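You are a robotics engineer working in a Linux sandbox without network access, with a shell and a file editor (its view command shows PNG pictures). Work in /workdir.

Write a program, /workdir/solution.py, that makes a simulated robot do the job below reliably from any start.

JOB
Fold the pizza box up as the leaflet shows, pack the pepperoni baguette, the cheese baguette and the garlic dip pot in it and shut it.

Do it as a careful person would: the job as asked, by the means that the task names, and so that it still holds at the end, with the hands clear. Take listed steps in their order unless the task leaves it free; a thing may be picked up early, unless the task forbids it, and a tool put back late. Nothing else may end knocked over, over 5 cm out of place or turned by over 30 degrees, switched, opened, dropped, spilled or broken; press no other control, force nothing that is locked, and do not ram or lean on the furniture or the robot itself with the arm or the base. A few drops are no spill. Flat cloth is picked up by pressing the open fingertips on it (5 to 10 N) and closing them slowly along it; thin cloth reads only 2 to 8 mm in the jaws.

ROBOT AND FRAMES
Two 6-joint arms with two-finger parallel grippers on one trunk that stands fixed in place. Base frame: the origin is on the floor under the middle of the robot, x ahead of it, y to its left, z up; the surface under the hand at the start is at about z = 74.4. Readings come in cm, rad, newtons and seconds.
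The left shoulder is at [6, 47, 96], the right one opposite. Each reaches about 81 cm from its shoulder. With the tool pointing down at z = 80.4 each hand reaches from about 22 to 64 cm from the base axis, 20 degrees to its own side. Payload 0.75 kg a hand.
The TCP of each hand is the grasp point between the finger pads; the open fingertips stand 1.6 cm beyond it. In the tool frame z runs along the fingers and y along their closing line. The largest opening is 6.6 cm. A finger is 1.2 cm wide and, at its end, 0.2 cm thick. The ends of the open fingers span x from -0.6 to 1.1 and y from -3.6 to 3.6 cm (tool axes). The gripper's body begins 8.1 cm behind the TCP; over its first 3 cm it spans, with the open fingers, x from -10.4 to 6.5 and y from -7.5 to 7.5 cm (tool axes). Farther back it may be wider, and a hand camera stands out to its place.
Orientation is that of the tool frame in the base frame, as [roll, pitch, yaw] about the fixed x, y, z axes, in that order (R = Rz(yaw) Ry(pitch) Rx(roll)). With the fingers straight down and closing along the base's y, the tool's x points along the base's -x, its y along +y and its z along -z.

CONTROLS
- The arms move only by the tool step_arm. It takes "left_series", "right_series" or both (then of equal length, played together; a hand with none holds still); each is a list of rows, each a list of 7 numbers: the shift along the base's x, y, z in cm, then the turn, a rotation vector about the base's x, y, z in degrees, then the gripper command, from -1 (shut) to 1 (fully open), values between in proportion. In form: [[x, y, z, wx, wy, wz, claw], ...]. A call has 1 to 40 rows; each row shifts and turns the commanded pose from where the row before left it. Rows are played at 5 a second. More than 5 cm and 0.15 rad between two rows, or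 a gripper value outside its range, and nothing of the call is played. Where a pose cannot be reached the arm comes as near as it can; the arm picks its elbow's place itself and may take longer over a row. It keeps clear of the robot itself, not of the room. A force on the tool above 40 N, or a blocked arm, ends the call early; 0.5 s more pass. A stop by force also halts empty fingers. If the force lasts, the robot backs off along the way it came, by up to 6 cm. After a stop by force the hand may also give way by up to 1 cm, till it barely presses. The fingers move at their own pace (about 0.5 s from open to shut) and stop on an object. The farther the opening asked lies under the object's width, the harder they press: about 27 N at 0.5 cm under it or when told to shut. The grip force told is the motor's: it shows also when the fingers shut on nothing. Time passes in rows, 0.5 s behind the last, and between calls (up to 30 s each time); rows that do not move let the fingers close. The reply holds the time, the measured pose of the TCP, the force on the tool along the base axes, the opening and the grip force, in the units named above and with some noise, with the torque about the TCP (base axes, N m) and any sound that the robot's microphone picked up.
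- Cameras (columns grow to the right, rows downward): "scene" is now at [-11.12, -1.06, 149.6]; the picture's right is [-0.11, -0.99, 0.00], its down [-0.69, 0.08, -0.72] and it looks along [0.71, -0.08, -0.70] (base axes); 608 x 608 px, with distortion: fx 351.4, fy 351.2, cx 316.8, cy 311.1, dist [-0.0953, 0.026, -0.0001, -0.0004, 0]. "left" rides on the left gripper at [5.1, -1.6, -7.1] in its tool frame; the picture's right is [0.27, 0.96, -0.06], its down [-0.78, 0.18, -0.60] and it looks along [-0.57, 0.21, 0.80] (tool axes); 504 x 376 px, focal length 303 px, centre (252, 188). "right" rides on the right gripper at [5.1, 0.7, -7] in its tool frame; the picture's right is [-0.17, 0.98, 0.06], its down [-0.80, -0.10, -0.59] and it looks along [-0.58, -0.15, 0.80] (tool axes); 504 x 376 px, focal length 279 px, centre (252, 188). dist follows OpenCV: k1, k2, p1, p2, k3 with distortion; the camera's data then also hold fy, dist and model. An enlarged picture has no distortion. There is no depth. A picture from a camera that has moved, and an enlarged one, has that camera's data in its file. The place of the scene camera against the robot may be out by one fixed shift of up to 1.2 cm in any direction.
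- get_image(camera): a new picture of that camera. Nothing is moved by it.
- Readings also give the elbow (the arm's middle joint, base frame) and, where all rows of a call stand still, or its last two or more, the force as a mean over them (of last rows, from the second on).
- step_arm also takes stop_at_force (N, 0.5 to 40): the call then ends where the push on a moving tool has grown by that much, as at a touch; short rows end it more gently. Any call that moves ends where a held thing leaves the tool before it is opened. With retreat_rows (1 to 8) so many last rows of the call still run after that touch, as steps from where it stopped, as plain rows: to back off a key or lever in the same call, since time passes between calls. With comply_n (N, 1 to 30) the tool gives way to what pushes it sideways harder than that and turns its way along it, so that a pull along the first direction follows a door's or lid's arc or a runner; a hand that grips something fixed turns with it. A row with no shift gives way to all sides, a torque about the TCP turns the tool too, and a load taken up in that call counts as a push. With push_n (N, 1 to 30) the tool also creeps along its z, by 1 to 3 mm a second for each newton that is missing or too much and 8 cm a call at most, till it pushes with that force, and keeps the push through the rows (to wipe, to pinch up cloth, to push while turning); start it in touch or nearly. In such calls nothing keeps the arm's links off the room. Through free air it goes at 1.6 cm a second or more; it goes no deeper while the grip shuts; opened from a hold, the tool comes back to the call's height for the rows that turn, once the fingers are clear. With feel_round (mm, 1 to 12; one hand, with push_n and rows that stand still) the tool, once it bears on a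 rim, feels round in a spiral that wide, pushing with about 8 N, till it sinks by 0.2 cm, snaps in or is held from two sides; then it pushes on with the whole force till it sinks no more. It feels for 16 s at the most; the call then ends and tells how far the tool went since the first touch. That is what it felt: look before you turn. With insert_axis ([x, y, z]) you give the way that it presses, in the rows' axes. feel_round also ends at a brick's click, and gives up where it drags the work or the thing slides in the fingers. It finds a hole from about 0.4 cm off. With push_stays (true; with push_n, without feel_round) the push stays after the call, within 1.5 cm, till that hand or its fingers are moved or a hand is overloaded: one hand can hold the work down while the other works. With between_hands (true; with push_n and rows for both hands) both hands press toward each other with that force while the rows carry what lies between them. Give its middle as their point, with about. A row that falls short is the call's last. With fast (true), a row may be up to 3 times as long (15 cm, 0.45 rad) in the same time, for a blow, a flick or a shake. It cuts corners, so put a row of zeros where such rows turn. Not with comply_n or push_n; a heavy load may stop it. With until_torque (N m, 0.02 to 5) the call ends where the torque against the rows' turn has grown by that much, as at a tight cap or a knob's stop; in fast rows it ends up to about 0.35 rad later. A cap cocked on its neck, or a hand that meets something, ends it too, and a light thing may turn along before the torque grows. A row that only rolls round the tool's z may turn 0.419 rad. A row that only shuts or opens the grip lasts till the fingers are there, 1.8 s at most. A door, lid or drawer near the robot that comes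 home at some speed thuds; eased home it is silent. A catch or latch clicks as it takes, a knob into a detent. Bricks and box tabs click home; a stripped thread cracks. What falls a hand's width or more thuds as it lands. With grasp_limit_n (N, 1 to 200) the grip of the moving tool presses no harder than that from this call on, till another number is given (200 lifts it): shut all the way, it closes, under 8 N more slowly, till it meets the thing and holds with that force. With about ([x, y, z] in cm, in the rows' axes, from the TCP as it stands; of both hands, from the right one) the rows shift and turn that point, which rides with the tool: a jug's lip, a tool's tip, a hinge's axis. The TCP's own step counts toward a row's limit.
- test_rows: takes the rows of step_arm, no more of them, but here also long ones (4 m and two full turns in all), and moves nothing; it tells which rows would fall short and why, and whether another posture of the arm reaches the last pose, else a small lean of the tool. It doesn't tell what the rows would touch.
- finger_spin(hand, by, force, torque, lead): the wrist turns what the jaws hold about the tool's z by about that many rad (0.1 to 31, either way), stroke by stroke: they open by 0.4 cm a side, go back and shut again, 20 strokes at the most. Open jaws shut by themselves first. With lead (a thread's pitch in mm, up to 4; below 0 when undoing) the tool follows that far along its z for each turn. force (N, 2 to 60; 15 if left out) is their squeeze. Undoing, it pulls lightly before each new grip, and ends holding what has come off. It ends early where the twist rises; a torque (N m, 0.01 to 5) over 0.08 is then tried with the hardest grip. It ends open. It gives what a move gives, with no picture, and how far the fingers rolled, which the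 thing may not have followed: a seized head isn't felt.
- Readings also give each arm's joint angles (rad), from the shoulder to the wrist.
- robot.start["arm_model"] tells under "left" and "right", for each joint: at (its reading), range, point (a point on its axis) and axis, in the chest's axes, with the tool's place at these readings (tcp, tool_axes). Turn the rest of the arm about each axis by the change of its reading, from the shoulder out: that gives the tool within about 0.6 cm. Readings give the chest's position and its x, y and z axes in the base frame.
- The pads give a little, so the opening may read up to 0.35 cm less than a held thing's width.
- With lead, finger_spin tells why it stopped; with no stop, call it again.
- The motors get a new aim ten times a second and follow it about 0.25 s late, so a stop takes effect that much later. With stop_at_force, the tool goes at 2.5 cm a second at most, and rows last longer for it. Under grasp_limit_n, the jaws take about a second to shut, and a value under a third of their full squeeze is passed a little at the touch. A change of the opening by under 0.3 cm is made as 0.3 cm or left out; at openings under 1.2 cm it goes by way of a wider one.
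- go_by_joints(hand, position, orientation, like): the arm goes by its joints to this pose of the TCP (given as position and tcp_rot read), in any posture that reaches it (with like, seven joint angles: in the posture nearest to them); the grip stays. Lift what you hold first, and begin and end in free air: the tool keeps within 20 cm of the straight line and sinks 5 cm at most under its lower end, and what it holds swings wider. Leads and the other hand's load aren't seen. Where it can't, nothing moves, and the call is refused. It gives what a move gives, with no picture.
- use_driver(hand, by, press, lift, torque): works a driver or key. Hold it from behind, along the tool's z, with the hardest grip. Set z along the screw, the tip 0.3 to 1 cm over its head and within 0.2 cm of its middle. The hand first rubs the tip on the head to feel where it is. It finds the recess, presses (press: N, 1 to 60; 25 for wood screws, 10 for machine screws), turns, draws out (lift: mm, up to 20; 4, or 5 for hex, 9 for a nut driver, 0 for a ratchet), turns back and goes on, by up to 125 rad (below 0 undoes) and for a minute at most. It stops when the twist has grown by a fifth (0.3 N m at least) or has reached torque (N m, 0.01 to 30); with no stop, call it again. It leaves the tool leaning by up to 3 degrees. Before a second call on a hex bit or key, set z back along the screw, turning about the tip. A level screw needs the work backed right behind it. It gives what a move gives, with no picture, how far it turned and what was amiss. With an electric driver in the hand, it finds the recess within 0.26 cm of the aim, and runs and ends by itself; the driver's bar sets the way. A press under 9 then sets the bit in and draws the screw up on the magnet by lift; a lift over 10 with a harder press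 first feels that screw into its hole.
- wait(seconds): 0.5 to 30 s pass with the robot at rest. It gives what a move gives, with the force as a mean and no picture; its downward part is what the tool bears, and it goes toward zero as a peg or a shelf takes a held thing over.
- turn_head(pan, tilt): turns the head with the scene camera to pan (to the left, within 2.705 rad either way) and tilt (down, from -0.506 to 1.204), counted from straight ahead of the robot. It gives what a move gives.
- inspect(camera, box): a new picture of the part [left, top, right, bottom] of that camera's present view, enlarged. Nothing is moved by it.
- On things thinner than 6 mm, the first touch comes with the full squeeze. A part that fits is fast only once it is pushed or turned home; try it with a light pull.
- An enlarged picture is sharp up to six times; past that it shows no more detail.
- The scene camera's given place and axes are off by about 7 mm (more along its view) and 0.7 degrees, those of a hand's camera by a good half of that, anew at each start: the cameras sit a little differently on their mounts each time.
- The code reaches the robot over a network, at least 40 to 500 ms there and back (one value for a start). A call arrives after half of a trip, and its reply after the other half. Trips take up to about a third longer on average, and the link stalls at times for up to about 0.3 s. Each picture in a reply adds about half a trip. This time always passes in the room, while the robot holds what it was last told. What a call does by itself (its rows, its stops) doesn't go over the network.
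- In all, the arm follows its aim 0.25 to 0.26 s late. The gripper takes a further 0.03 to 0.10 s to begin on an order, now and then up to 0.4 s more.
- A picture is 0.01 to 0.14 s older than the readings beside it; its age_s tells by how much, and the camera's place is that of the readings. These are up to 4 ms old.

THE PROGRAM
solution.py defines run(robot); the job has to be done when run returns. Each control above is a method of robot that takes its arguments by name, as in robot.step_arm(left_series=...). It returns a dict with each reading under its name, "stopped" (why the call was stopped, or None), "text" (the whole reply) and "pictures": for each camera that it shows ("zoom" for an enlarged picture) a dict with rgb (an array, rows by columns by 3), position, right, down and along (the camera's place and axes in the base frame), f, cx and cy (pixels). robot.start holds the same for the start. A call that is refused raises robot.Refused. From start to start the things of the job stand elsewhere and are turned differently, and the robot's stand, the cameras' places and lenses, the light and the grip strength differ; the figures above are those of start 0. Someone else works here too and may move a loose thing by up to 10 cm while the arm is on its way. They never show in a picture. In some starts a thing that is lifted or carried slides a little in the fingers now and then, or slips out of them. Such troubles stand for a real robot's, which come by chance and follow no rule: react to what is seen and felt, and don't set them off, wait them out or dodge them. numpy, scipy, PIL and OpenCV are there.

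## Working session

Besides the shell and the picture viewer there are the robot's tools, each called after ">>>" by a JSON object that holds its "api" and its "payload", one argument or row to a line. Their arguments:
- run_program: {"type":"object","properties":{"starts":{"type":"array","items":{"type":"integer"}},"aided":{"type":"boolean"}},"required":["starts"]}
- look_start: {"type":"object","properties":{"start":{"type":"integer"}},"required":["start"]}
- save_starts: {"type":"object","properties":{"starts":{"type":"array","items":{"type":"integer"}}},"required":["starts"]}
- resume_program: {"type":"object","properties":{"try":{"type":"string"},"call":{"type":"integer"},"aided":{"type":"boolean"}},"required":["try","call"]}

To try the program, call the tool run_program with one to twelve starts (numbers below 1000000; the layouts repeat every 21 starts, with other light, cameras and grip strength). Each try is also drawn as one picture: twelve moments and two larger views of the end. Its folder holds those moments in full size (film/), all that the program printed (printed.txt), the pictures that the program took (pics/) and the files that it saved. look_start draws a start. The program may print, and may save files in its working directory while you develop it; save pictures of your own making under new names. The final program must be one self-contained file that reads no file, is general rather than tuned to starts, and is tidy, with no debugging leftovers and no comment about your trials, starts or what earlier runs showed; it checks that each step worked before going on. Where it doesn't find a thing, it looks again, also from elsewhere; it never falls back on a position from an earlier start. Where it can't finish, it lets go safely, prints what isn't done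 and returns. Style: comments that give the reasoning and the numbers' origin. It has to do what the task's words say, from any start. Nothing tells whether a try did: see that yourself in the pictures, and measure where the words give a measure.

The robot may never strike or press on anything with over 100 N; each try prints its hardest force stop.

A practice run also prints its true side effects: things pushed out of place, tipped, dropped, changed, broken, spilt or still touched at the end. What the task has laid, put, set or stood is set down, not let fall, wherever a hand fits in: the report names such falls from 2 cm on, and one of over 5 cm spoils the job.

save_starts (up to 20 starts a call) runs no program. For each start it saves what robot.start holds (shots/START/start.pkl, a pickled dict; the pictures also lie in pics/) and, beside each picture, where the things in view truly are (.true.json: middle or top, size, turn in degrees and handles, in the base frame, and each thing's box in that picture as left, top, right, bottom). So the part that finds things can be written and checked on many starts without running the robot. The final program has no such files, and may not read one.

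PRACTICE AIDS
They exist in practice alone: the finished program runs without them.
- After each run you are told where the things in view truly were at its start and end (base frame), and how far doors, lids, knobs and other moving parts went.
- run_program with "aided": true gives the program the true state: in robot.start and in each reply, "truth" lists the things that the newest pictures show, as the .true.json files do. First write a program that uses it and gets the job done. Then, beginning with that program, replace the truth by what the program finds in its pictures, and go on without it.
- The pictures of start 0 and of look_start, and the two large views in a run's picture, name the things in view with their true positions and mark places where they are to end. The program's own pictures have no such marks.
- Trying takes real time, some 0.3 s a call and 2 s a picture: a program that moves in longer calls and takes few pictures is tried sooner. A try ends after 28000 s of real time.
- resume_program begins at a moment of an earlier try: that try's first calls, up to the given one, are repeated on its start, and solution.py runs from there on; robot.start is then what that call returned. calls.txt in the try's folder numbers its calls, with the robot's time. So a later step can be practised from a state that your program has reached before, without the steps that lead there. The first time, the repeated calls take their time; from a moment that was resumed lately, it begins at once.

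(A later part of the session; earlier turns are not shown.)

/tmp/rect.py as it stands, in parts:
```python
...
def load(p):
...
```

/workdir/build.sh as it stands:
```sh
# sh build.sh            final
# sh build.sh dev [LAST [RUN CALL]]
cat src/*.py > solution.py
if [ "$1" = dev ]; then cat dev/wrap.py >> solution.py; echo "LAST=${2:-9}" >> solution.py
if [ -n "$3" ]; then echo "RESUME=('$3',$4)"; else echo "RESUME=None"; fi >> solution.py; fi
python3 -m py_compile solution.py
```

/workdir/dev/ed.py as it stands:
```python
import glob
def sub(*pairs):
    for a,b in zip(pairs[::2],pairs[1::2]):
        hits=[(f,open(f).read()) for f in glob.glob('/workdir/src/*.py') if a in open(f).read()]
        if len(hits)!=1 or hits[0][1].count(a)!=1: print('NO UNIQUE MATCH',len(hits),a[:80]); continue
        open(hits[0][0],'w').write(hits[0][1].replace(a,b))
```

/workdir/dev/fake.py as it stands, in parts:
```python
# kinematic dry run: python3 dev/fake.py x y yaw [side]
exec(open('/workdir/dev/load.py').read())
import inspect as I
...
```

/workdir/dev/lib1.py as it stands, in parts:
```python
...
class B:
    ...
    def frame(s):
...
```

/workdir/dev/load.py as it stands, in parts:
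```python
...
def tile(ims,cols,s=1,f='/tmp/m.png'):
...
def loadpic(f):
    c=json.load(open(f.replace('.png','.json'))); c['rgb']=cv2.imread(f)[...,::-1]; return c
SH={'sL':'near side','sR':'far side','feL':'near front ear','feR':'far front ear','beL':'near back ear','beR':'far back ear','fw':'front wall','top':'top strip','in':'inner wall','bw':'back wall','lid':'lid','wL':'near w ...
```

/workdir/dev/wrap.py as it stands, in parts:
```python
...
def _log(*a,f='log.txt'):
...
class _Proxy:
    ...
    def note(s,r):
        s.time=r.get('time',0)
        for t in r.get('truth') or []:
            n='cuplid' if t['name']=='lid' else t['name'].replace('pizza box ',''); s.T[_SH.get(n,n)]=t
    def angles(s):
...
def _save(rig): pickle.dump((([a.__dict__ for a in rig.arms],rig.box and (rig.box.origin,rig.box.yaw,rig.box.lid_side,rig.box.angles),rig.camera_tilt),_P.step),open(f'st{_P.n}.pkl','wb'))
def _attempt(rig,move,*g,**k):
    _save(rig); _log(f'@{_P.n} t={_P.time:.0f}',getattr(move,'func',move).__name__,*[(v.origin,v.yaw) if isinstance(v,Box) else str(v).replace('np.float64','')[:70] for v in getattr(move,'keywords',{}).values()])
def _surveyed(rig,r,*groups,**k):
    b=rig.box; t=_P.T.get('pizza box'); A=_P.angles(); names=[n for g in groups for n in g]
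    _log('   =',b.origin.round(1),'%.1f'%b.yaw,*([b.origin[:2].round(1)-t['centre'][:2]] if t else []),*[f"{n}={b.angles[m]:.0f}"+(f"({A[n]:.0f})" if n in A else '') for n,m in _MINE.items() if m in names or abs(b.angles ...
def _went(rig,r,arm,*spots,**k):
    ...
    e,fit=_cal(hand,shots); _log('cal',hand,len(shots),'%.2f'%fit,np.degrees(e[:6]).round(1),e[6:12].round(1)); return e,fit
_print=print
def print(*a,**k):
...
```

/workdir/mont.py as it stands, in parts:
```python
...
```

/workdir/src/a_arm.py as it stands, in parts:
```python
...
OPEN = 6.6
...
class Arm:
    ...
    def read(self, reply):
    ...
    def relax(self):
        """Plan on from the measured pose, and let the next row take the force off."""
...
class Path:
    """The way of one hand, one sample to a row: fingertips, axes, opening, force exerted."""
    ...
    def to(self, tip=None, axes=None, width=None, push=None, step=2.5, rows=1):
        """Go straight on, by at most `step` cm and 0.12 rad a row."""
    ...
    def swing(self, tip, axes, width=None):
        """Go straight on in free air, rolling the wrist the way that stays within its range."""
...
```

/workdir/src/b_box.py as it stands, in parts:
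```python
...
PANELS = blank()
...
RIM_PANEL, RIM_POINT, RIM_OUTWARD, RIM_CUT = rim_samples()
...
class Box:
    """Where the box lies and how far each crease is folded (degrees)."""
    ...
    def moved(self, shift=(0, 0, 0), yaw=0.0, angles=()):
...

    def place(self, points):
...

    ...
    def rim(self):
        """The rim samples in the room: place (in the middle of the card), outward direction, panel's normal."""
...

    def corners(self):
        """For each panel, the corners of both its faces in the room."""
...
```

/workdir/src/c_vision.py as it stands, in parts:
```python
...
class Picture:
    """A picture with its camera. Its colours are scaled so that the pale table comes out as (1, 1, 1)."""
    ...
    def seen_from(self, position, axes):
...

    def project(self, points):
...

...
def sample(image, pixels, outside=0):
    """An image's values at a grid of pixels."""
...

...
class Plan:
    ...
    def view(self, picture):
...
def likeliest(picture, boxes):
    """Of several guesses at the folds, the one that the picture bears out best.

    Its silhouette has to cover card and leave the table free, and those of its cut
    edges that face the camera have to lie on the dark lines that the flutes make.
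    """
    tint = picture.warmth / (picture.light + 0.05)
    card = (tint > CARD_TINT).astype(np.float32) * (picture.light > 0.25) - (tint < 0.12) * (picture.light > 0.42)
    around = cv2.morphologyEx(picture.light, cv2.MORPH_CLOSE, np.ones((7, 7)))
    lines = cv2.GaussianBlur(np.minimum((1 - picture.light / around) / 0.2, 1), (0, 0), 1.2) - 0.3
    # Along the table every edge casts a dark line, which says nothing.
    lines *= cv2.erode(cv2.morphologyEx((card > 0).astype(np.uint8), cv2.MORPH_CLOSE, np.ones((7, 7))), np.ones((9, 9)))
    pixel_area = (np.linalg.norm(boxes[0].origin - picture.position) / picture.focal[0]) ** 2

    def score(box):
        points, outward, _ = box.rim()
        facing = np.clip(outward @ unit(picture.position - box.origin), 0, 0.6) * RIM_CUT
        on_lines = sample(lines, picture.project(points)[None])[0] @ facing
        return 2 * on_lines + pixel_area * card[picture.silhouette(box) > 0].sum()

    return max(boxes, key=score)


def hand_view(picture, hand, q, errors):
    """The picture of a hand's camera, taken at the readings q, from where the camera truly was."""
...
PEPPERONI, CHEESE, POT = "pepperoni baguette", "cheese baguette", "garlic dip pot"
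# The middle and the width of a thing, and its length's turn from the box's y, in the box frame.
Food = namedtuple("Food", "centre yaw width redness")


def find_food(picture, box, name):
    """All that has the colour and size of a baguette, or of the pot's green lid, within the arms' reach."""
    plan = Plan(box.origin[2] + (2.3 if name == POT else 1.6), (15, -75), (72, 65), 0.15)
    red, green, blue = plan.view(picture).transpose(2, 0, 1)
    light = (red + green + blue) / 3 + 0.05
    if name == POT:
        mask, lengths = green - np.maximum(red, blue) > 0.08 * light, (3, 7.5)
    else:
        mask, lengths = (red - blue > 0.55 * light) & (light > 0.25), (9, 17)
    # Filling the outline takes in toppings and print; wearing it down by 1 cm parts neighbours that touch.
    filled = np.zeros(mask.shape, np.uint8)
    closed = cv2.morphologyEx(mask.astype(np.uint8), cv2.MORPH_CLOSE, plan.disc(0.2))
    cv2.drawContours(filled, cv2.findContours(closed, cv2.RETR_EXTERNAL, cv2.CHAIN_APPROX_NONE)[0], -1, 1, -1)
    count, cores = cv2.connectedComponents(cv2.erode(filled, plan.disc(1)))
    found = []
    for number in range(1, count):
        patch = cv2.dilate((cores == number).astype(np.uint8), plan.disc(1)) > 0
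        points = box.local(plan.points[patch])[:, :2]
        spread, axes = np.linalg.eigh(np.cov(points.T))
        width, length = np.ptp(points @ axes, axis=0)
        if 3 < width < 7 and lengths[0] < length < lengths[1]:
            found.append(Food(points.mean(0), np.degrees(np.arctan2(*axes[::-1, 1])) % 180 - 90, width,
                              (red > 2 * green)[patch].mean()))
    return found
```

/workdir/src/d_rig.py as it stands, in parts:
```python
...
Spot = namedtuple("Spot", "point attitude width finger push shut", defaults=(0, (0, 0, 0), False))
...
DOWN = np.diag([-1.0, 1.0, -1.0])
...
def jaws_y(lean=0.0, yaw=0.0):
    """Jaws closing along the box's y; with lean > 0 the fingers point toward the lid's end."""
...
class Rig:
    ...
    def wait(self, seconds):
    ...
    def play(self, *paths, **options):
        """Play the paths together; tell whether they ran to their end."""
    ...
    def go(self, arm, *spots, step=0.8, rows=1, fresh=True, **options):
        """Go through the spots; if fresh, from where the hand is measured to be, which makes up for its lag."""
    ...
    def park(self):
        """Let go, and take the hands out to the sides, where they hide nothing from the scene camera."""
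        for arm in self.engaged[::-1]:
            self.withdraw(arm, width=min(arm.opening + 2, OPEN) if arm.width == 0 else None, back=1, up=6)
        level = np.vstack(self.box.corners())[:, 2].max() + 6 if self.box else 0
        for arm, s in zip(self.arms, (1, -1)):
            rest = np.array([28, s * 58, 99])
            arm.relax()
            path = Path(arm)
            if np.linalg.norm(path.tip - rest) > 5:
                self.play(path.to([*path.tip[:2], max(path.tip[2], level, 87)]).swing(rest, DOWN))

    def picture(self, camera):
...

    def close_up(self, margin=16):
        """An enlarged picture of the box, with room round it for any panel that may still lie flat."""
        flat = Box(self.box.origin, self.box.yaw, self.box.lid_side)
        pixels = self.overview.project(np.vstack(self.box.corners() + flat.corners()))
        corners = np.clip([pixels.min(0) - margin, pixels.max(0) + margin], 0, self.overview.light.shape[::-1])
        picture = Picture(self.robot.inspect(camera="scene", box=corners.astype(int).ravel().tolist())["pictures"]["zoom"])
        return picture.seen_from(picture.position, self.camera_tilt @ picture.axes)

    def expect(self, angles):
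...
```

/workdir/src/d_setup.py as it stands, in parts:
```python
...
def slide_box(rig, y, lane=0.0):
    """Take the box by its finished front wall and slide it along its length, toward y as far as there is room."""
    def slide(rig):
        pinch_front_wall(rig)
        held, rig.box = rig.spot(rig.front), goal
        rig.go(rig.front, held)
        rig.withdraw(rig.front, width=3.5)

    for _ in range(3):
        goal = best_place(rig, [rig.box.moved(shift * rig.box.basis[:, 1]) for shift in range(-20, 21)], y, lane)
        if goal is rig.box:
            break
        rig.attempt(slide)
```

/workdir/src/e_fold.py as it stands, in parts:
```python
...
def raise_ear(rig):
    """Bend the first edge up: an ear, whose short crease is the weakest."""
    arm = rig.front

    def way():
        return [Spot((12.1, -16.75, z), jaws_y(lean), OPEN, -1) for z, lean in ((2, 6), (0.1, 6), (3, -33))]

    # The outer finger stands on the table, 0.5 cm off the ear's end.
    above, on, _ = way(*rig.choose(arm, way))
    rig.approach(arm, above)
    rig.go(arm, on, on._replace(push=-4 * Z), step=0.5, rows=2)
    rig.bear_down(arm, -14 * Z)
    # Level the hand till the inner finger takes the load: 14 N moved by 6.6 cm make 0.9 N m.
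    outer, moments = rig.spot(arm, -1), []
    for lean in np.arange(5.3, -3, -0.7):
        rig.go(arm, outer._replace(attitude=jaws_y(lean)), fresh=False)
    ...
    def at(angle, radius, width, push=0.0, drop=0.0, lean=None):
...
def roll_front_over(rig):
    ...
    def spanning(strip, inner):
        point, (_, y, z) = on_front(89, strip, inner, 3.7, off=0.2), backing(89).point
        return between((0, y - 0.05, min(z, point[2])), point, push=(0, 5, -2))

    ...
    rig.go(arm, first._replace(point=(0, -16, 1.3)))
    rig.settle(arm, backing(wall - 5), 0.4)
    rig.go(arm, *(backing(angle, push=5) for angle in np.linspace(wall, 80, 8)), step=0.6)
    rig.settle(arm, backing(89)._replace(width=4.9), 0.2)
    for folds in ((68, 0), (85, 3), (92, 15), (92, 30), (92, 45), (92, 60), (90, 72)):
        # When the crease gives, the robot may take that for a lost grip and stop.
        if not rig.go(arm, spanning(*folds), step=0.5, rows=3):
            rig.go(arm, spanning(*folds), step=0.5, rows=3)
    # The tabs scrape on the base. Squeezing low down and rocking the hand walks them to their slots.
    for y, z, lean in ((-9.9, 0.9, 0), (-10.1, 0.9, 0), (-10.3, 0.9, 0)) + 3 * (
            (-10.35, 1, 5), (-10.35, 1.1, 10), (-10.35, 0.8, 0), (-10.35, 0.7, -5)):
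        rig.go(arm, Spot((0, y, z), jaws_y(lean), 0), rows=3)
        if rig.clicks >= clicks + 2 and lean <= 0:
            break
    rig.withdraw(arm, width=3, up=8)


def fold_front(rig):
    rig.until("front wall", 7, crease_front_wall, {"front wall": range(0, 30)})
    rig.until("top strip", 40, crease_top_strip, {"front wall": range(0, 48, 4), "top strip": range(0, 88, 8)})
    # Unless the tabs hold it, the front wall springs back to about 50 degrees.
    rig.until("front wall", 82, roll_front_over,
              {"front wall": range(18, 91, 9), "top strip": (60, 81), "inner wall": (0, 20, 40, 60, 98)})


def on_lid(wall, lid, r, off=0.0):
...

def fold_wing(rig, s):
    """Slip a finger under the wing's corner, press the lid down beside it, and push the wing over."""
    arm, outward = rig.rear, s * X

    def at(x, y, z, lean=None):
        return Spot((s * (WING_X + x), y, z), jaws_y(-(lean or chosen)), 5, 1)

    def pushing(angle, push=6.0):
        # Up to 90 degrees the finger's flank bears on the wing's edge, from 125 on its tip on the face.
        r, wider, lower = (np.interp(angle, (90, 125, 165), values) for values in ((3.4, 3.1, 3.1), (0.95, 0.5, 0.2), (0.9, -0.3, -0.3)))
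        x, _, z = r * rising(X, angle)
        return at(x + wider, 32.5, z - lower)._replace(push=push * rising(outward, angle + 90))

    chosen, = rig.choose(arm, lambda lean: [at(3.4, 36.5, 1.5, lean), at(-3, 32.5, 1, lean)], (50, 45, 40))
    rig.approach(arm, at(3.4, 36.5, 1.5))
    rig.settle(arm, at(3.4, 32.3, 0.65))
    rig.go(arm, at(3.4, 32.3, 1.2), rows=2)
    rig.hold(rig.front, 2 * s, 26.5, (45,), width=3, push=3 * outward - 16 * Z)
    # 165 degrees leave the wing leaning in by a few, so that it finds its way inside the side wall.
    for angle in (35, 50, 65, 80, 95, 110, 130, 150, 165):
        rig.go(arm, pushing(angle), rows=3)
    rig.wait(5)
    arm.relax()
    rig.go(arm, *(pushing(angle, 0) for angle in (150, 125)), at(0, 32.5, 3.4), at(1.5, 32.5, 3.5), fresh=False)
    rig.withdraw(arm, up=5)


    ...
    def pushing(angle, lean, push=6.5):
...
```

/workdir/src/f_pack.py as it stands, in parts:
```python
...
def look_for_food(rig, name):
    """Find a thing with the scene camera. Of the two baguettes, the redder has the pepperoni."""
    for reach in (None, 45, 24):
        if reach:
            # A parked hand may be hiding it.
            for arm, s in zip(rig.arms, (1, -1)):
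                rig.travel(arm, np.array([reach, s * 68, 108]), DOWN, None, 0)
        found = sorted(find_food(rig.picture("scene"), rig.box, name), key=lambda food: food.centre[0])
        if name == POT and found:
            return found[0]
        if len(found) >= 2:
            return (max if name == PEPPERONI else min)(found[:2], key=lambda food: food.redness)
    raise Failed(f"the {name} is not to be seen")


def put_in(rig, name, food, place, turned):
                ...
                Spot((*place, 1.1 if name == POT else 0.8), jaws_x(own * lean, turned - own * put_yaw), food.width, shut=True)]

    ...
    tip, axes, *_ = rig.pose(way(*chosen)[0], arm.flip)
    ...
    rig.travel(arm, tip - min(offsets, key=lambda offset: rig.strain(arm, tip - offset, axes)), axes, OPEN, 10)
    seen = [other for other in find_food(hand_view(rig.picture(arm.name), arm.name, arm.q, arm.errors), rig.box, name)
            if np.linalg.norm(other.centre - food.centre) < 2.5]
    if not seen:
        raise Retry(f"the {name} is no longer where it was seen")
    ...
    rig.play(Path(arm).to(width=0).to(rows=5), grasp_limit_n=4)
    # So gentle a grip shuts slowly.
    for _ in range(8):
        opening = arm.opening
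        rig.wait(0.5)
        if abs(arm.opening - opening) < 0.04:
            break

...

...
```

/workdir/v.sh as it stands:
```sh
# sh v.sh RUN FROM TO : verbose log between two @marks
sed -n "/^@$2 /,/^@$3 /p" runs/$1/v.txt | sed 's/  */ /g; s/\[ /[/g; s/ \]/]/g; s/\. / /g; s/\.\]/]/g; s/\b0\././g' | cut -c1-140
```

```bash
cd /workdir && sh v.sh 054_start0 406 432 | sed 's/fold_wing//' | head -20; sh v.sh 054_start0 595 609 | sed 's/put_in r//';  sh v.sh 054_start0 623 659 | sed 's/put_in r//'; ls runs/054_start0/pics/*.png | sed -n '65,70p;84,112p' | xargs -n1 basename | tr '\n' ' '
```

```text
@406 t=0  1
 chose  l [50] 1 strain .0
 409  l [13.1 36.5 1.5] e [.1 .1 .3] F [-13 2 5] w5.0 in=97 tilt=0
 410  l [13.1 32.3 .6] e [-.1 0 -.3] F [-12 3 6] w5.0
 411  l [13.1 32.3 .6] e [-0 0 -.2] F [1 0 -7] w5.0
 412  l [13.1 32.3 1.2] e [-.1 -.1 .2] F [19 -5 -9] w5.0
 chose  r [45, 0] -1 strain .0
 414  r [2 26.5 2] e [.1 0 .2] F [-9 -12 6] w3.0 bw=2 lid=8 tilt=2
 415  r [2 26.5 .6] e [.3 .5 1.1] F [0 0 16] w3.0 lid=5 wR=11 x=415 y=-176
 press r [2.29 26.57 .76]
 417  l [13.4 32.5 1.1] e [.5 .6 .2] F [-19 12 0] w5.2 wR=26 x=413 y=-180 tilt=6
 418  l [12.8 32.5 1.7] e [.8 .6 .2] F [27 0 -13] w5.1 wR=36
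 419  l [12.1 32.5 2.2] e [.6 .6 .6] F [25 3 -7] w5.1 wR=57
 420  l [11.2 32.5 2.4] e [.6 .6 .6] F [23 5 -1] w5.0 wR=73
 421  l [10.3 32.5 2.6] e [.3 .3 .3] F [19 9 6] w5.0 wR=98
 422  l [9.3 32.5 2.8] e [-4.3 -4.4 -1.5] F [15 -2 -2] w5.0 wR=157
 423  l [8.2 32.5 2.7] e [-.3 -.4 -.1] F [7 -1 0] w5.0 wR=92
 424  l [7.3 32.5 1.8] e [.3 .7 -.5] F [9 -3 -4] w5.0 wR=84
 425  l [6.9 32.5 1.1] e [.3 .4 -0] F [4 0 1] w5.0
 427  l [11.2 32.5 3.5] e [-.3 -.3 -.3] F [-16 3 4] w5.0 wR=61
@595 t=0 put_in cheese baguette Food(centre=array([-9.25, -45.63]), yaw=(-18.261770094992286), width= (-4.3, (-1.6)) 8.0
 chose  [0, 0, 0] -1 strain .0
 600  [-9 -45.6 3.8] e [-.1 .1 -0] F [1 -1 4] w6.6
 601  [-9 -45.6 3.1] e [.1 .1 -0] F [-6 1 4] w6.6
 602  [-9 -45.6 .8] e [-.1 -.1 -0] F [1 0 4] w6.6
 605  [-9 -45.6 6.8] e [.3 -.1 .2] F [0 0 -7] w2.5
 # Letting go and looking again: the cheese baguette is not in the fingers.
 = [42 -4.1 75.4] -.4 [-.8 .3] sL=82(89) in=20(96) pic 184
@609 t=0 put_in cheese baguette Food(centre=array([-9.22, -45.65]), yaw=(-17.688094919191258), width= (-4.3, (-1.6)) 8.0
@623 t=0 put_in cheese baguette Food(centre=array([-9.05, -45.62]), yaw=(-16.745591743410884), width= (-4.3, (-1.6)) 8.0
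 chose  [0, 0, 0] -1 strain .0
 628  [-8.9 -45.7 3.8] e [-.1 -0 -.1] F [2 0 4] w6.6
 629  [-8.9 -45.7 3.1] e [-.1 -0 -.1] F [0 -1 4] w6.6
 630  [-8.9 -45.7 .8] e [.1 .1 0] F [1 0 5] w6.6
 633  [-8.9 -45.7 6.8] e [.3 -0 .2] F [0 0 -8] w3.0
 635  [-4.3 -1.6 6.8] e [.1 .1 -0] F [3 3 -6] w0.0
 # Letting go and looking again: the cheese baguette is not in the fingers.
 = [42.1 -4.1 75.4] -.4 [-.7 .3] sL=82(89) in=20(96) pic 200
@639 t=0 put_in cheese baguette Food(centre=array([-9.07, -45.7]), yaw=(-16.86155086700144), width=( (-4.3, (-1.6)) 8.0
 chose  [0, 0, 0] -1 strain .0
 644  [-8.9 -45.7 3.8] e [-.1 .2 -0] F [1 0 4] w6.6
 645  [-8.9 -45.7 3.1] e [-0 -.1 0] F [-7 0 4] w6.6
 646  [-8.9 -45.7 .8] e [-0 -0 -0] F [1 -1 5] w6.6
 649  [-8.9 -45.7 6.8] e [.3 -.1 .1] F [0 0 -9] w4.6
 651  [-4.3 -1.6 6.8] e [-0 .1 .1] F [2 5 -8] w4.6
 652  [-4.3 -1.6 .8] e [.1 -.2 .2] F [1 0 6] w4.6
 653  [-4.3 -1.6 .8] e [.2 0 .1] F [-9 -12 6] w4.7
 654  [-4.3 -1.6 .8] e [.1 .1 0] F [-7 -12 5] w4.6
 = [42.1 -4.1 75.4] -.4 [-.7 .3] sL=82(89) in=20(96) pic 208
@659 t=0 put_in garlic dip pot Food(centre=array([-2.35, 43.45]), yaw=(-50.37867180364006), width=(4 (0, (5.9)) 0
510_zoom.png 512_zoom.png 536_zoom.png 538_zoom.png 562_zoom.png 564_zoom.png 631_scene.png 633_right.png 635_zoom.png 649_zoom.png 650_scene.png 651_scene.png 653_right.png 655_zoom.png 664_zoom.png 665_scene.png 667_right.png 669_zoom.png 678_zoom.png 679_scene.png 681_right.png 683_zoom.png 694_zoom.png 695_scene.png 697_right.png 699_zoom.png 713_zoom.png 714_scene.png 715_scene.png 717_left.png 719_zoom.png 720_scene.png 722_left.png 724_zoom.png 725_scene.png 
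```

```bash
cd /workdir && cd runs/054_start0/pics && python3 ../../../mont.py 3 1 510_zoom.png 713_zoom.png 714_scene.png 633_right.png 653_right.png 717_left.png
```

```text
(no output)
```

View /tmp/m.png

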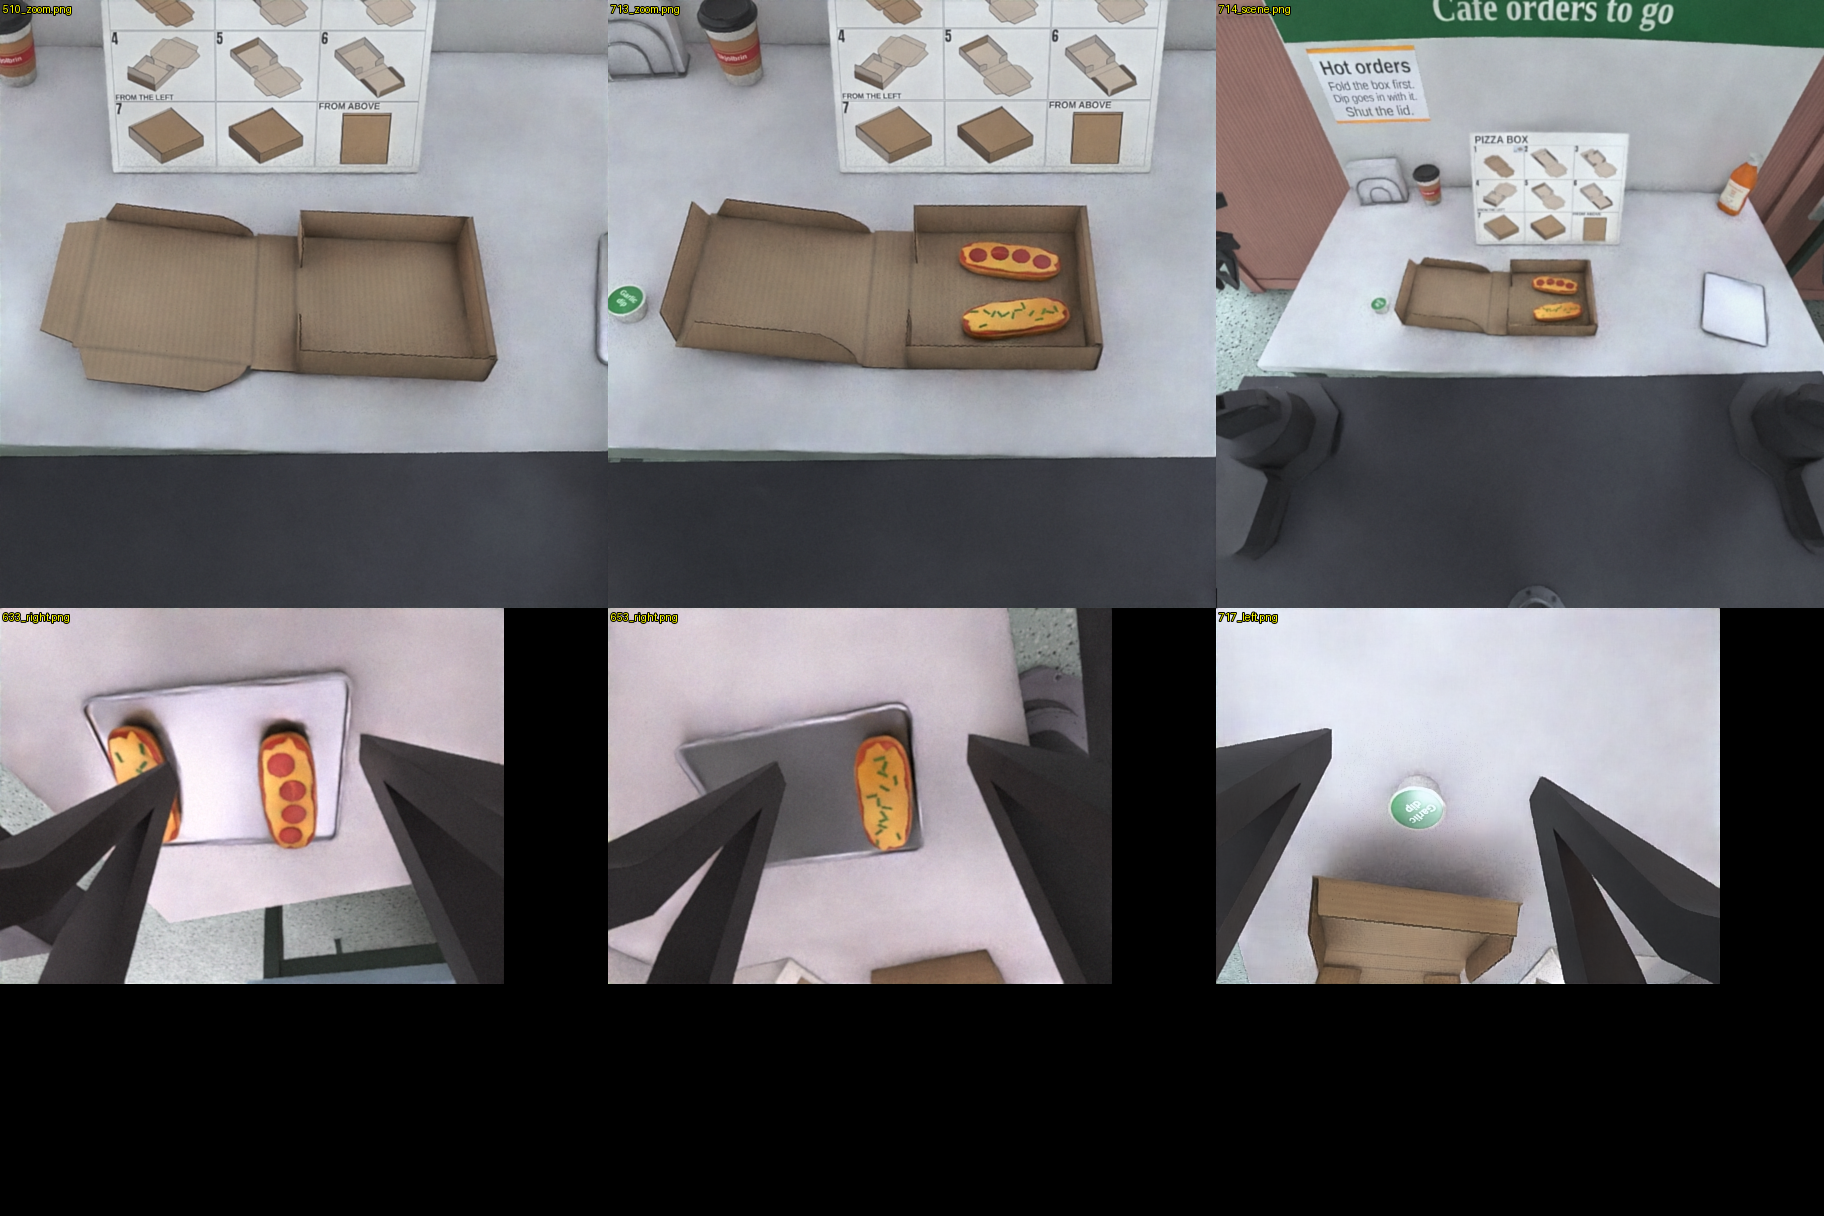

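```bash
cd /workdir && cat >> dev/load.py <<'E'
def state(run,n):
    (arms,b,tilt),step=pickle.load(open(f'/workdir/runs/{run}/st{n}.pkl','rb')); return arms,Box(*b),tilt
def spic(run,name,tilt):
    p=Picture(loadpic(f'/workdir/runs/{run}/pics/{name}.png')); return p.seen_from(p.position,tilt@p.axes)
E
cat > /tmp/t5.py <<'E'
exec(open('/workdir/dev/load.py').read())
arms,b,tilt=state('054_start0',482); ims=[]
for n in ('536_zoom','562_zoom'):
    picture=spic('054_start0',n,tilt)
    around = cv2.morphologyEx(picture.light, cv2.MORPH_CLOSE, np.ones((7, 7)))
    d=1 - picture.light / around
    lines = cv2.GaussianBlur(np.minimum(d / 0.2, 1), (0, 0), 1.2)
    k=(RIM_PANEL==list(PANELS).index('near wing'))&RIM_CUT
    print([(a,int(100*sample(lines,picture.project(b.moved(angles={'near wing':a}).rim()[0][k])[None]).mean())) for a in range(80,115,3)])
    ims.append(np.dstack([np.clip(d*1200,0,255).astype('u1')]*3)[180:420])
p=Picture(loadpic('/workdir/runs/054_start0/pics/717_left.png'))
r,g,bl=p.rgb.transpose(2,0,1); print(((g-np.maximum(r,bl))/p.light*100)[176:226:6,172:232:5].astype(int))
tile(ims,2,1.3)
E
python3 /tmp/t5.py
```

```text
[(80, 9), (83, 8), (86, 8), (89, 8), (92, 9), (95, 11), (98, 20), (101, 24), (104, 17), (107, 10), (110, 7), (113, 7)]
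[(80, 7), (83, 7), (86, 8), (89, 8), (92, 10), (95, 17), (98, 28), (101, 26), (104, 14), (107, 7), (110, 6), (113, 6)]
[[-1 -1 -2 -1 -1 -1  0  0 -1 -3 -3 -2]
 [ 0  0  0  3  7  7  4  2  1  0 -1 -2]
 [ 0  5 26 18 11  8  4  2  2  3  0 -3]
 [ 0 33 29 19 12  6  5  6  5  4  5 -1]
 [ 0 35 29 23  5  6  9  7  4  6  8  2]
 [-1 25 32 24 20 15  9  7 12 13 11  0]
 [-1  1 27 25 18 10 12 15 14 14  8 -5]
 [-2 -2 -2  1 15 19 20 17 11  0 -5 -7]
 [-5 -3 -3 -5 -5 -4 -5 -6 -5 -5 -5 -6]]
```

View /tmp/m.png

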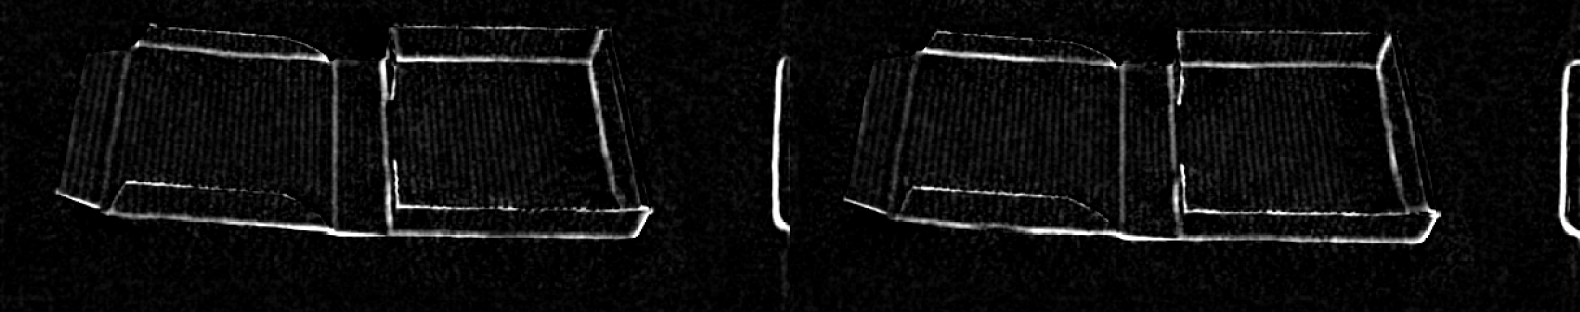

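```bash
cd /workdir && python3 - <<'E'
exec(open('dev/ed.py').read())
sub("""    lines = cv2.GaussianBlur(np.minimum((1 - picture.light / around) / 0.2, 1), (0, 0), 1.2) - 0.3
    # Along the table every edge casts a dark line, which says nothing.
    lines *= cv2.erode(cv2.morphologyEx((card > 0).astype(np.uint8), cv2.MORPH_CLOSE, np.ones((7, 7))), np.ones((9, 9)))
""","""    lines = cv2.GaussianBlur(np.minimum((1 - picture.light / around) / 0.12, 1), (0, 0), 1.2)
    # A line has to stand out from the card's grain. Along the table every edge casts one, which says nothing.
    within = cv2.erode(cv2.morphologyEx((card > 0).astype(np.uint8), cv2.MORPH_CLOSE, np.ones((7, 7))), np.ones((9, 9)))
    lines = (lines - 1.4 * np.median(lines[within > 0])) * within
""",
'Food = namedtuple("Food", "centre yaw width redness")','Food = namedtuple("Food", "centre yaw width colour")',
"# The middle and the width of a thing, and its length's turn from the box's y, in the box frame.","# A thing in the box frame: its middle, its length's turn from y, its width, and how red or green it is.",
"""        mask, lengths = green - np.maximum(red, blue) > 0.08 * light, (3, 7.5)
    else:
        mask, lengths = (red - blue > 0.55 * light) & (light > 0.25), (9, 17)
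""","""        # The lid is glossy: under a highlight only a trace of its green is left.
        colour = (green - np.maximum(red, blue)) / light
        mask, lengths = colour > 0.04, (3, 7.5)
    else:
        colour = red > 2 * green
        mask, lengths = (red - blue > 0.55 * light) & (light > 0.25), (9, 17)
""",
"""    cv2.drawContours(filled, cv2.findContours(closed, cv2.RETR_EXTERNAL, cv2.CHAIN_APPROX_NONE)[0], -1, 1, -1)
""","""    for outline in cv2.findContours(closed, cv2.RETR_EXTERNAL, cv2.CHAIN_APPROX_NONE)[0]:
        cv2.fillPoly(filled, [cv2.convexHull(outline) if name == POT else outline], 1)
""",
"""            found.append(Food(points.mean(0), np.degrees(np.arctan2(*axes[::-1, 1])) % 180 - 90, width,
                              (red > 2 * green)[patch].mean()))
""","""            yaw = np.degrees(np.arctan2(axes[1, 1], axes[0, 1])) % 180 - 90
            found.append(Food(points.mean(0), yaw, width, colour[patch].mean()))
""",
"""        if name == POT and found:
            return found[0]
""","""        if name == POT and found:
            return max(found, key=lambda food: food.colour)
""","food.redness","food.colour",
"""    # So gentle a grip shuts slowly.
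    for _ in range(8):
        opening = arm.opening
        rig.wait(0.5)
        if abs(arm.opening - opening) < 0.04:
""","""    # So gentle a grip may take seconds to get going, and shuts slowly.
    for _ in range(10):
        opening = arm.opening
        rig.wait(1)
        if opening < OPEN - 0.5 and abs(arm.opening - opening) < 0.05:
""",
"""y, lane)
        if goal is rig.box:
""","""y, lane)
        if np.linalg.norm(goal.origin - rig.box.origin) < 2.5:
""",
""""inner wall": (0, 20, 40, 60, 98)})
""",""""inner wall": (0, 20, 40, 60, 98)})
    rig.expect({"top strip": 82, "inner wall": 97, "near side": 89, "far side": 89})
""",
"(12.1, -16.75, z)","(12.1, -16.6, z)","0.5 cm off the ear's end","0.35 cm off the ear's end",
"""    for angle in (35, 50, 65, 80, 95, 110, 130, 150, 165):
        rig.go(arm, pushing(angle), rows=3)
""","""    for angle in (35, 50, 65, 80, 95):
        rig.go(arm, pushing(angle), rows=3)
    # Past upright the wing gives way, and the force that has built up would fling the hand on.
    arm.relax()
    rig.go(arm, pushing(112), rows=3, fresh=False)
    for angle in (130, 150, 162):
        rig.go(arm, pushing(angle), rows=3)
""","# 165 degrees leave","# 162 degrees leave","at(x + wider, 32.5, z - lower)","at(x + wider, np.interp(angle, (35, 110), (32.2, 31.2)), z - lower)",
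"at(0, 32.5, 3.4), at(1.5, 32.5, 3.5)","at(0, 31.5, 3.4), at(1.5, 32, 3.5)",
"min(z, point[2])), point, push=(0, 5, -2))","min(z, point[2])), point, push=(0, 2.5 * (5 < inner < 40), -2))",
"""    # The tabs scrape on the base. Squeezing low down and rocking the hand walks them to their slots.
    for y, z, lean in ((-9.9, 0.9, 0), (-10.1, 0.9, 0), (-10.3, 0.9, 0)) + 3 * (
            (-10.35, 1, 5), (-10.35, 1.1, 10), (-10.35, 0.8, 0), (-10.35, 0.7, -5)):
        rig.go(arm, Spot((0, y, z), jaws_y(lean), 0), rows=3)
        if rig.clicks >= clicks + 2 and lean <= 0:
""","""    # The tabs scrape on the base. Rocking the shut hand lifts them on to their slots, and presses them in.
    for z, lean, push in 4 * ((1.3, 5, 0), (1.2, 10, 0), (1.05, 0, 6), (0.9, -6, 12)):
        rig.go(arm, Spot((0, -10.35, z), jaws_y(lean), 0, push=-push * Z), rows=3)
        if rig.clicks >= clicks + 2:
""",
"""        for arm, s in zip(self.arms, (1, -1)):
            rest = np.array([28, s * 58, 99])
            arm.relax()
            path = Path(arm)
            if np.linalg.norm(path.tip - rest) > 5:
                self.play(path.to([*path.tip[:2], max(path.tip[2], level, 87)]).swing(rest, DOWN))
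""","""        paths = []
        for arm, s in zip(self.arms, (1, -1)):
            rest = np.array([28, s * 58, 99])
            arm.relax()
            path = Path(arm)
            if np.linalg.norm(path.tip - rest) > 5:
                paths.append(path.to([*path.tip[:2], max(path.tip[2], level, 87)]).swing(rest, DOWN))
        if paths:
            self.play(*paths)
""")
s=open('dev/wrap.py').read().replace("s.time=r.get('time',0)","s.time=r.get('time',s.__dict__.get('time',0))").replace("b.angles[m]))>6]","b.angles[m]))>8]").replace("'pic',len(os.listdir('pics')) if os.path.exists('pics') else '')","'p%d'%max(int(f.split('_')[0]) for f in os.listdir('pics')))").replace("b.origin.round(1),'%.1f'%b.yaw,*([b.origin[:2].round(1)-t['centre'][:2]] if t else [])","b.origin[:2].round(1),'%.0f'%b.yaw,*_off(b,t)").replace("def _surveyed","""def _off(b,t):
    if not t: return []
    d=b.origin[:2]-t['centre'][:2]; d0=_P.shown.setdefault('d0',d)
    return ['POSERR',d-d0] if np.linalg.norm(d-d0)>.3 else []
def _surveyed""").replace("str(v).replace('np.float64','')[:70]","(v.centre.round(1),round(v.yaw),round(v.width,1).item()) if isinstance(v,Food) else '' if isinstance(v,tuple) else v")
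open('dev/wrap.py','w').write(s)
E
cat > /tmp/t6.py <<'E'
exec(open('/workdir/dev/load.py').read())
arms,b,tilt=state('054_start0',482)
print(likeliest(spic('054_start0','536_zoom',tilt),[b.moved(angles={'near wing':a}) for a in range(50,112,3)]).angles['near wing'])
arms,b,tilt=state('054_start0',659)
for n in ('631_scene','714_scene','717_left','633_right'):
    p=spic('054_start0',n,tilt if 'scene' in n else np.eye(3))
    for w in (POT,CHEESE): print(n,w,[(f.centre,round(f.yaw),'%.1f %.2f'%(f.width,f.colour)) for f in find_food(p,b,w)])
for s in range(20):
    p=Picture(pickle.load(open(f'/workdir/shots/{s}/start.pkl','rb'))['pictures']['scene']); T={t['name']:t for t in json.load(open(f'/workdir/shots/{s}/pics/000_scene.true.json'))['things']}
    b=Box((0,0,T['pizza box']['foot_top_z'][0]),0,1); o=[]
    for w in (POT,CHEESE):
        for f in find_food(p,b,w):
            n=min((n for n in (POT,CHEESE,PEPPERONI) if n in T),key=lambda n:np.linalg.norm(f.centre-T[n]['centre'][:2])); d=np.linalg.norm(f.centre-T[n]['centre'][:2])
            o.append(f"{n[:3]} {f.colour:.2f}" if d<3.5 else f"FALSE-{w[:3]}{f.centre.round()} {f.colour:.2f}")
    print(s,*o,sep=' | ')
E
python3 /tmp/t6.py; sh build.sh dev
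```

```text
101
631_scene garlic dip pot [(array([ -3.33, -69.18]), 76, '3.9 0.05'), (array([-2.31, 43.4 ]), -55, '4.4 0.18')]
631_scene cheese baguette [(array([  2.4 , -50.68]), -13, '5.7 0.05'), (array([ -9.2 , -45.65]), -18, '4.9 0.00')]
714_scene garlic dip pot [(array([ -3.7 , -68.92]), 69, '3.5 0.05'), (array([-2.33, 43.41]), -55, '4.4 0.18')]
714_scene cheese baguette [(array([-4.21, -2.03]), 9, '6.0 0.00'), (array([ 4.41, -1.6 ]), -10, '6.5 0.05')]
717_left garlic dip pot [(array([-1.52, 43.19]), 79, '3.8 0.13')]
717_left cheese baguette []
633_right garlic dip pot []
633_right cheese baguette [(array([  3.42, -51.55]), -9, '4.4 0.28')]
0 | gar 0.19 | pep 0.03
1 | gar 0.25 | FALSE-che[ 48. -50.] 0.00 | FALSE-che[ 50. -41.] 0.04
2 | FALSE-gar[ 20. -73.] 0.04 | gar 0.18 | che 0.00 | pep 0.00
3 | gar 0.22 | pep 0.00 | che 0.00
4 | gar 0.21 | pep 0.00
5 | gar 0.15 | pep 0.02 | che 0.00
6 | gar 0.20 | che 0.00
7 | gar 0.18 | FALSE-che[ 55. -69.] 0.00 | che 0.00 | pep 0.00
8 | gar 0.30 | che 0.00 | pep 0.00
9 | gar 0.12 | che 0.00 | pep 0.00
10 | FALSE-gar[ 31. -73.] 0.04 | gar 0.18 | pep 0.00
11 | gar 0.23 | che 0.00
12 | gar 0.21 | pep 0.00
13 | gar 0.20 | che 0.00 | pep 0.03
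14 | gar 0.18
15 | gar 0.13 | pep 0.00
16 | gar 0.16 | che 0.00 | pep 0.02
17 | gar 0.19
18 | gar 0.14 | pep 0.00
19 | gar 0.23 | FALSE-che[ 64. -48.] 0.00 | FALSE-che[ 65. -41.] 0.00
```

```bash
cd /workdir && python3 - <<'E'
exec(open('dev/ed.py').read())
sub("def find_food(picture, box, name):","def find_food(pictures, box, name):",
"plan.view(picture).transpose(2, 0, 1)","np.max([plan.view(picture) for picture in pictures], 0).transpose(2, 0, 1)",
"""    def close_up(self, margin=16):
        \"\"\"An enlarged picture of the box, with room round it for any panel that may still lie flat.\"\"\"
        flat = Box(self.box.origin, self.box.yaw, self.box.lid_side)
        pixels = self.overview.project(np.vstack(self.box.corners() + flat.corners()))
""","""    def close_up(self, margin=16):
        \"\"\"An enlarged picture of the box, with room round it for any panel that may still lie flat.\"\"\"
        flat = Box(self.box.origin, self.box.yaw, self.box.lid_side)
        return self.enlarged(np.vstack(self.box.corners() + flat.corners()), margin)

    def enlarged(self, points, margin=0):
        pixels = self.overview.project(points)
""",
"""        found = sorted(find_food(rig.picture("scene"), rig.box, name), key=lambda food: food.centre[0])
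""","""        thirds = [rig.enlarged(np.array(list(product((18, 72), (y, y + 50), rig.box.origin[2:])))) for y in (-75, -30, 15)]
        found = sorted(find_food(thirds, rig.box, name), key=lambda food: food.centre[0])
""",
"""    seen = [other for other in find_food(hand_view(rig.picture(arm.name), arm.name, arm.q, arm.errors), rig.box, name)
            if np.linalg.norm(other.centre - food.centre) < 2.5]
""","""    picture = hand_view(rig.picture(arm.name), arm.name, arm.q, arm.errors)
    seen = [other for other in find_food([picture], rig.box, name) if np.linalg.norm(other.centre - food.centre) < 2.5]
""")
s=open('dev/wrap.py').read().replace("_print=print","""_lfb=look_for_blank
def look_for_blank(rig):
    _lfb(rig); _save(rig)
    thirds=[rig.enlarged(np.array(list(product((18,72),(y,y+50),rig.box.origin[2:])))) for y in (-75,15)]
    _log('food',[(rig.box.place([*f.centre,0])[:2].round(),'%.1f %.2f'%(f.width,f.colour)) for w in (POT,CHEESE) for f in find_food(thirds,rig.box,w)])
_print=print""")
open('dev/wrap.py','w').write(s)
E
cat > lg.py <<'E'
import sys,re,glob
# compact one-paragraph log per run
for pat in sys.argv[1:]:
  for d in sorted(glob.glob(f'runs/{pat}*')):
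    o=[]
    for l in open(d+'/log.txt'):
        l=re.sub(r'\s+',' ',l).strip().replace('array','').replace('[ ','[').replace(' ]',']').replace('. ',' ').replace('.]',']').replace('.,',',')
        if 'STEP' in l: o.append('\n '); continue
        l=re.sub(r' t=\d+ (?=[a-z_]+( |$))',' ',l); l=l.replace('Letting go and looking again: the ','RETRY ').replace('crease_','c_').replace('fold_','f_')
        l=re.sub(r'(cal \w)\w+ (\d+ [\d.]+).*',r'\1 \2',l); l=re.sub(r' (near|far) (front|back) ear','',l) if l[:1]=='@' else l
        l=re.sub(r'stopped stopped in row \d+ \((\w)\w+ hand\): the (\w+).*',r'STOP-\1-\2',l); l=re.sub(r'(\w)\w+ hand row.*?\(row \d+: (.{12}).*',r'REACH-\1 \2',l)
        l=re.sub(r'^! (\d+) \w+',r'!\1',l); l=l.replace(' baguette','').replace('heard ','')
        if l[:1]=='=':
            m=re.match(r'= \[(\S+) (\S+)\] (\S+)(.*)',l); p=[float(m[i]) for i in (1,2,3)]
            same='last' in dir() and max(abs(p[0]-last[0]),abs(p[1]-last[1]),abs(p[2]-last[2])/2.5)<1
            l='='+m[4] if same else '=(%.0f,%.0f,%.0f)'%tuple(p)+m[4]
            if not same: last=p
            l=re.sub(r' p\d+$','',l)
        o.append(l)
    print('##',d[5:],' '.join(o))
E
sh build.sh dev
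```

```text
(no output)
```

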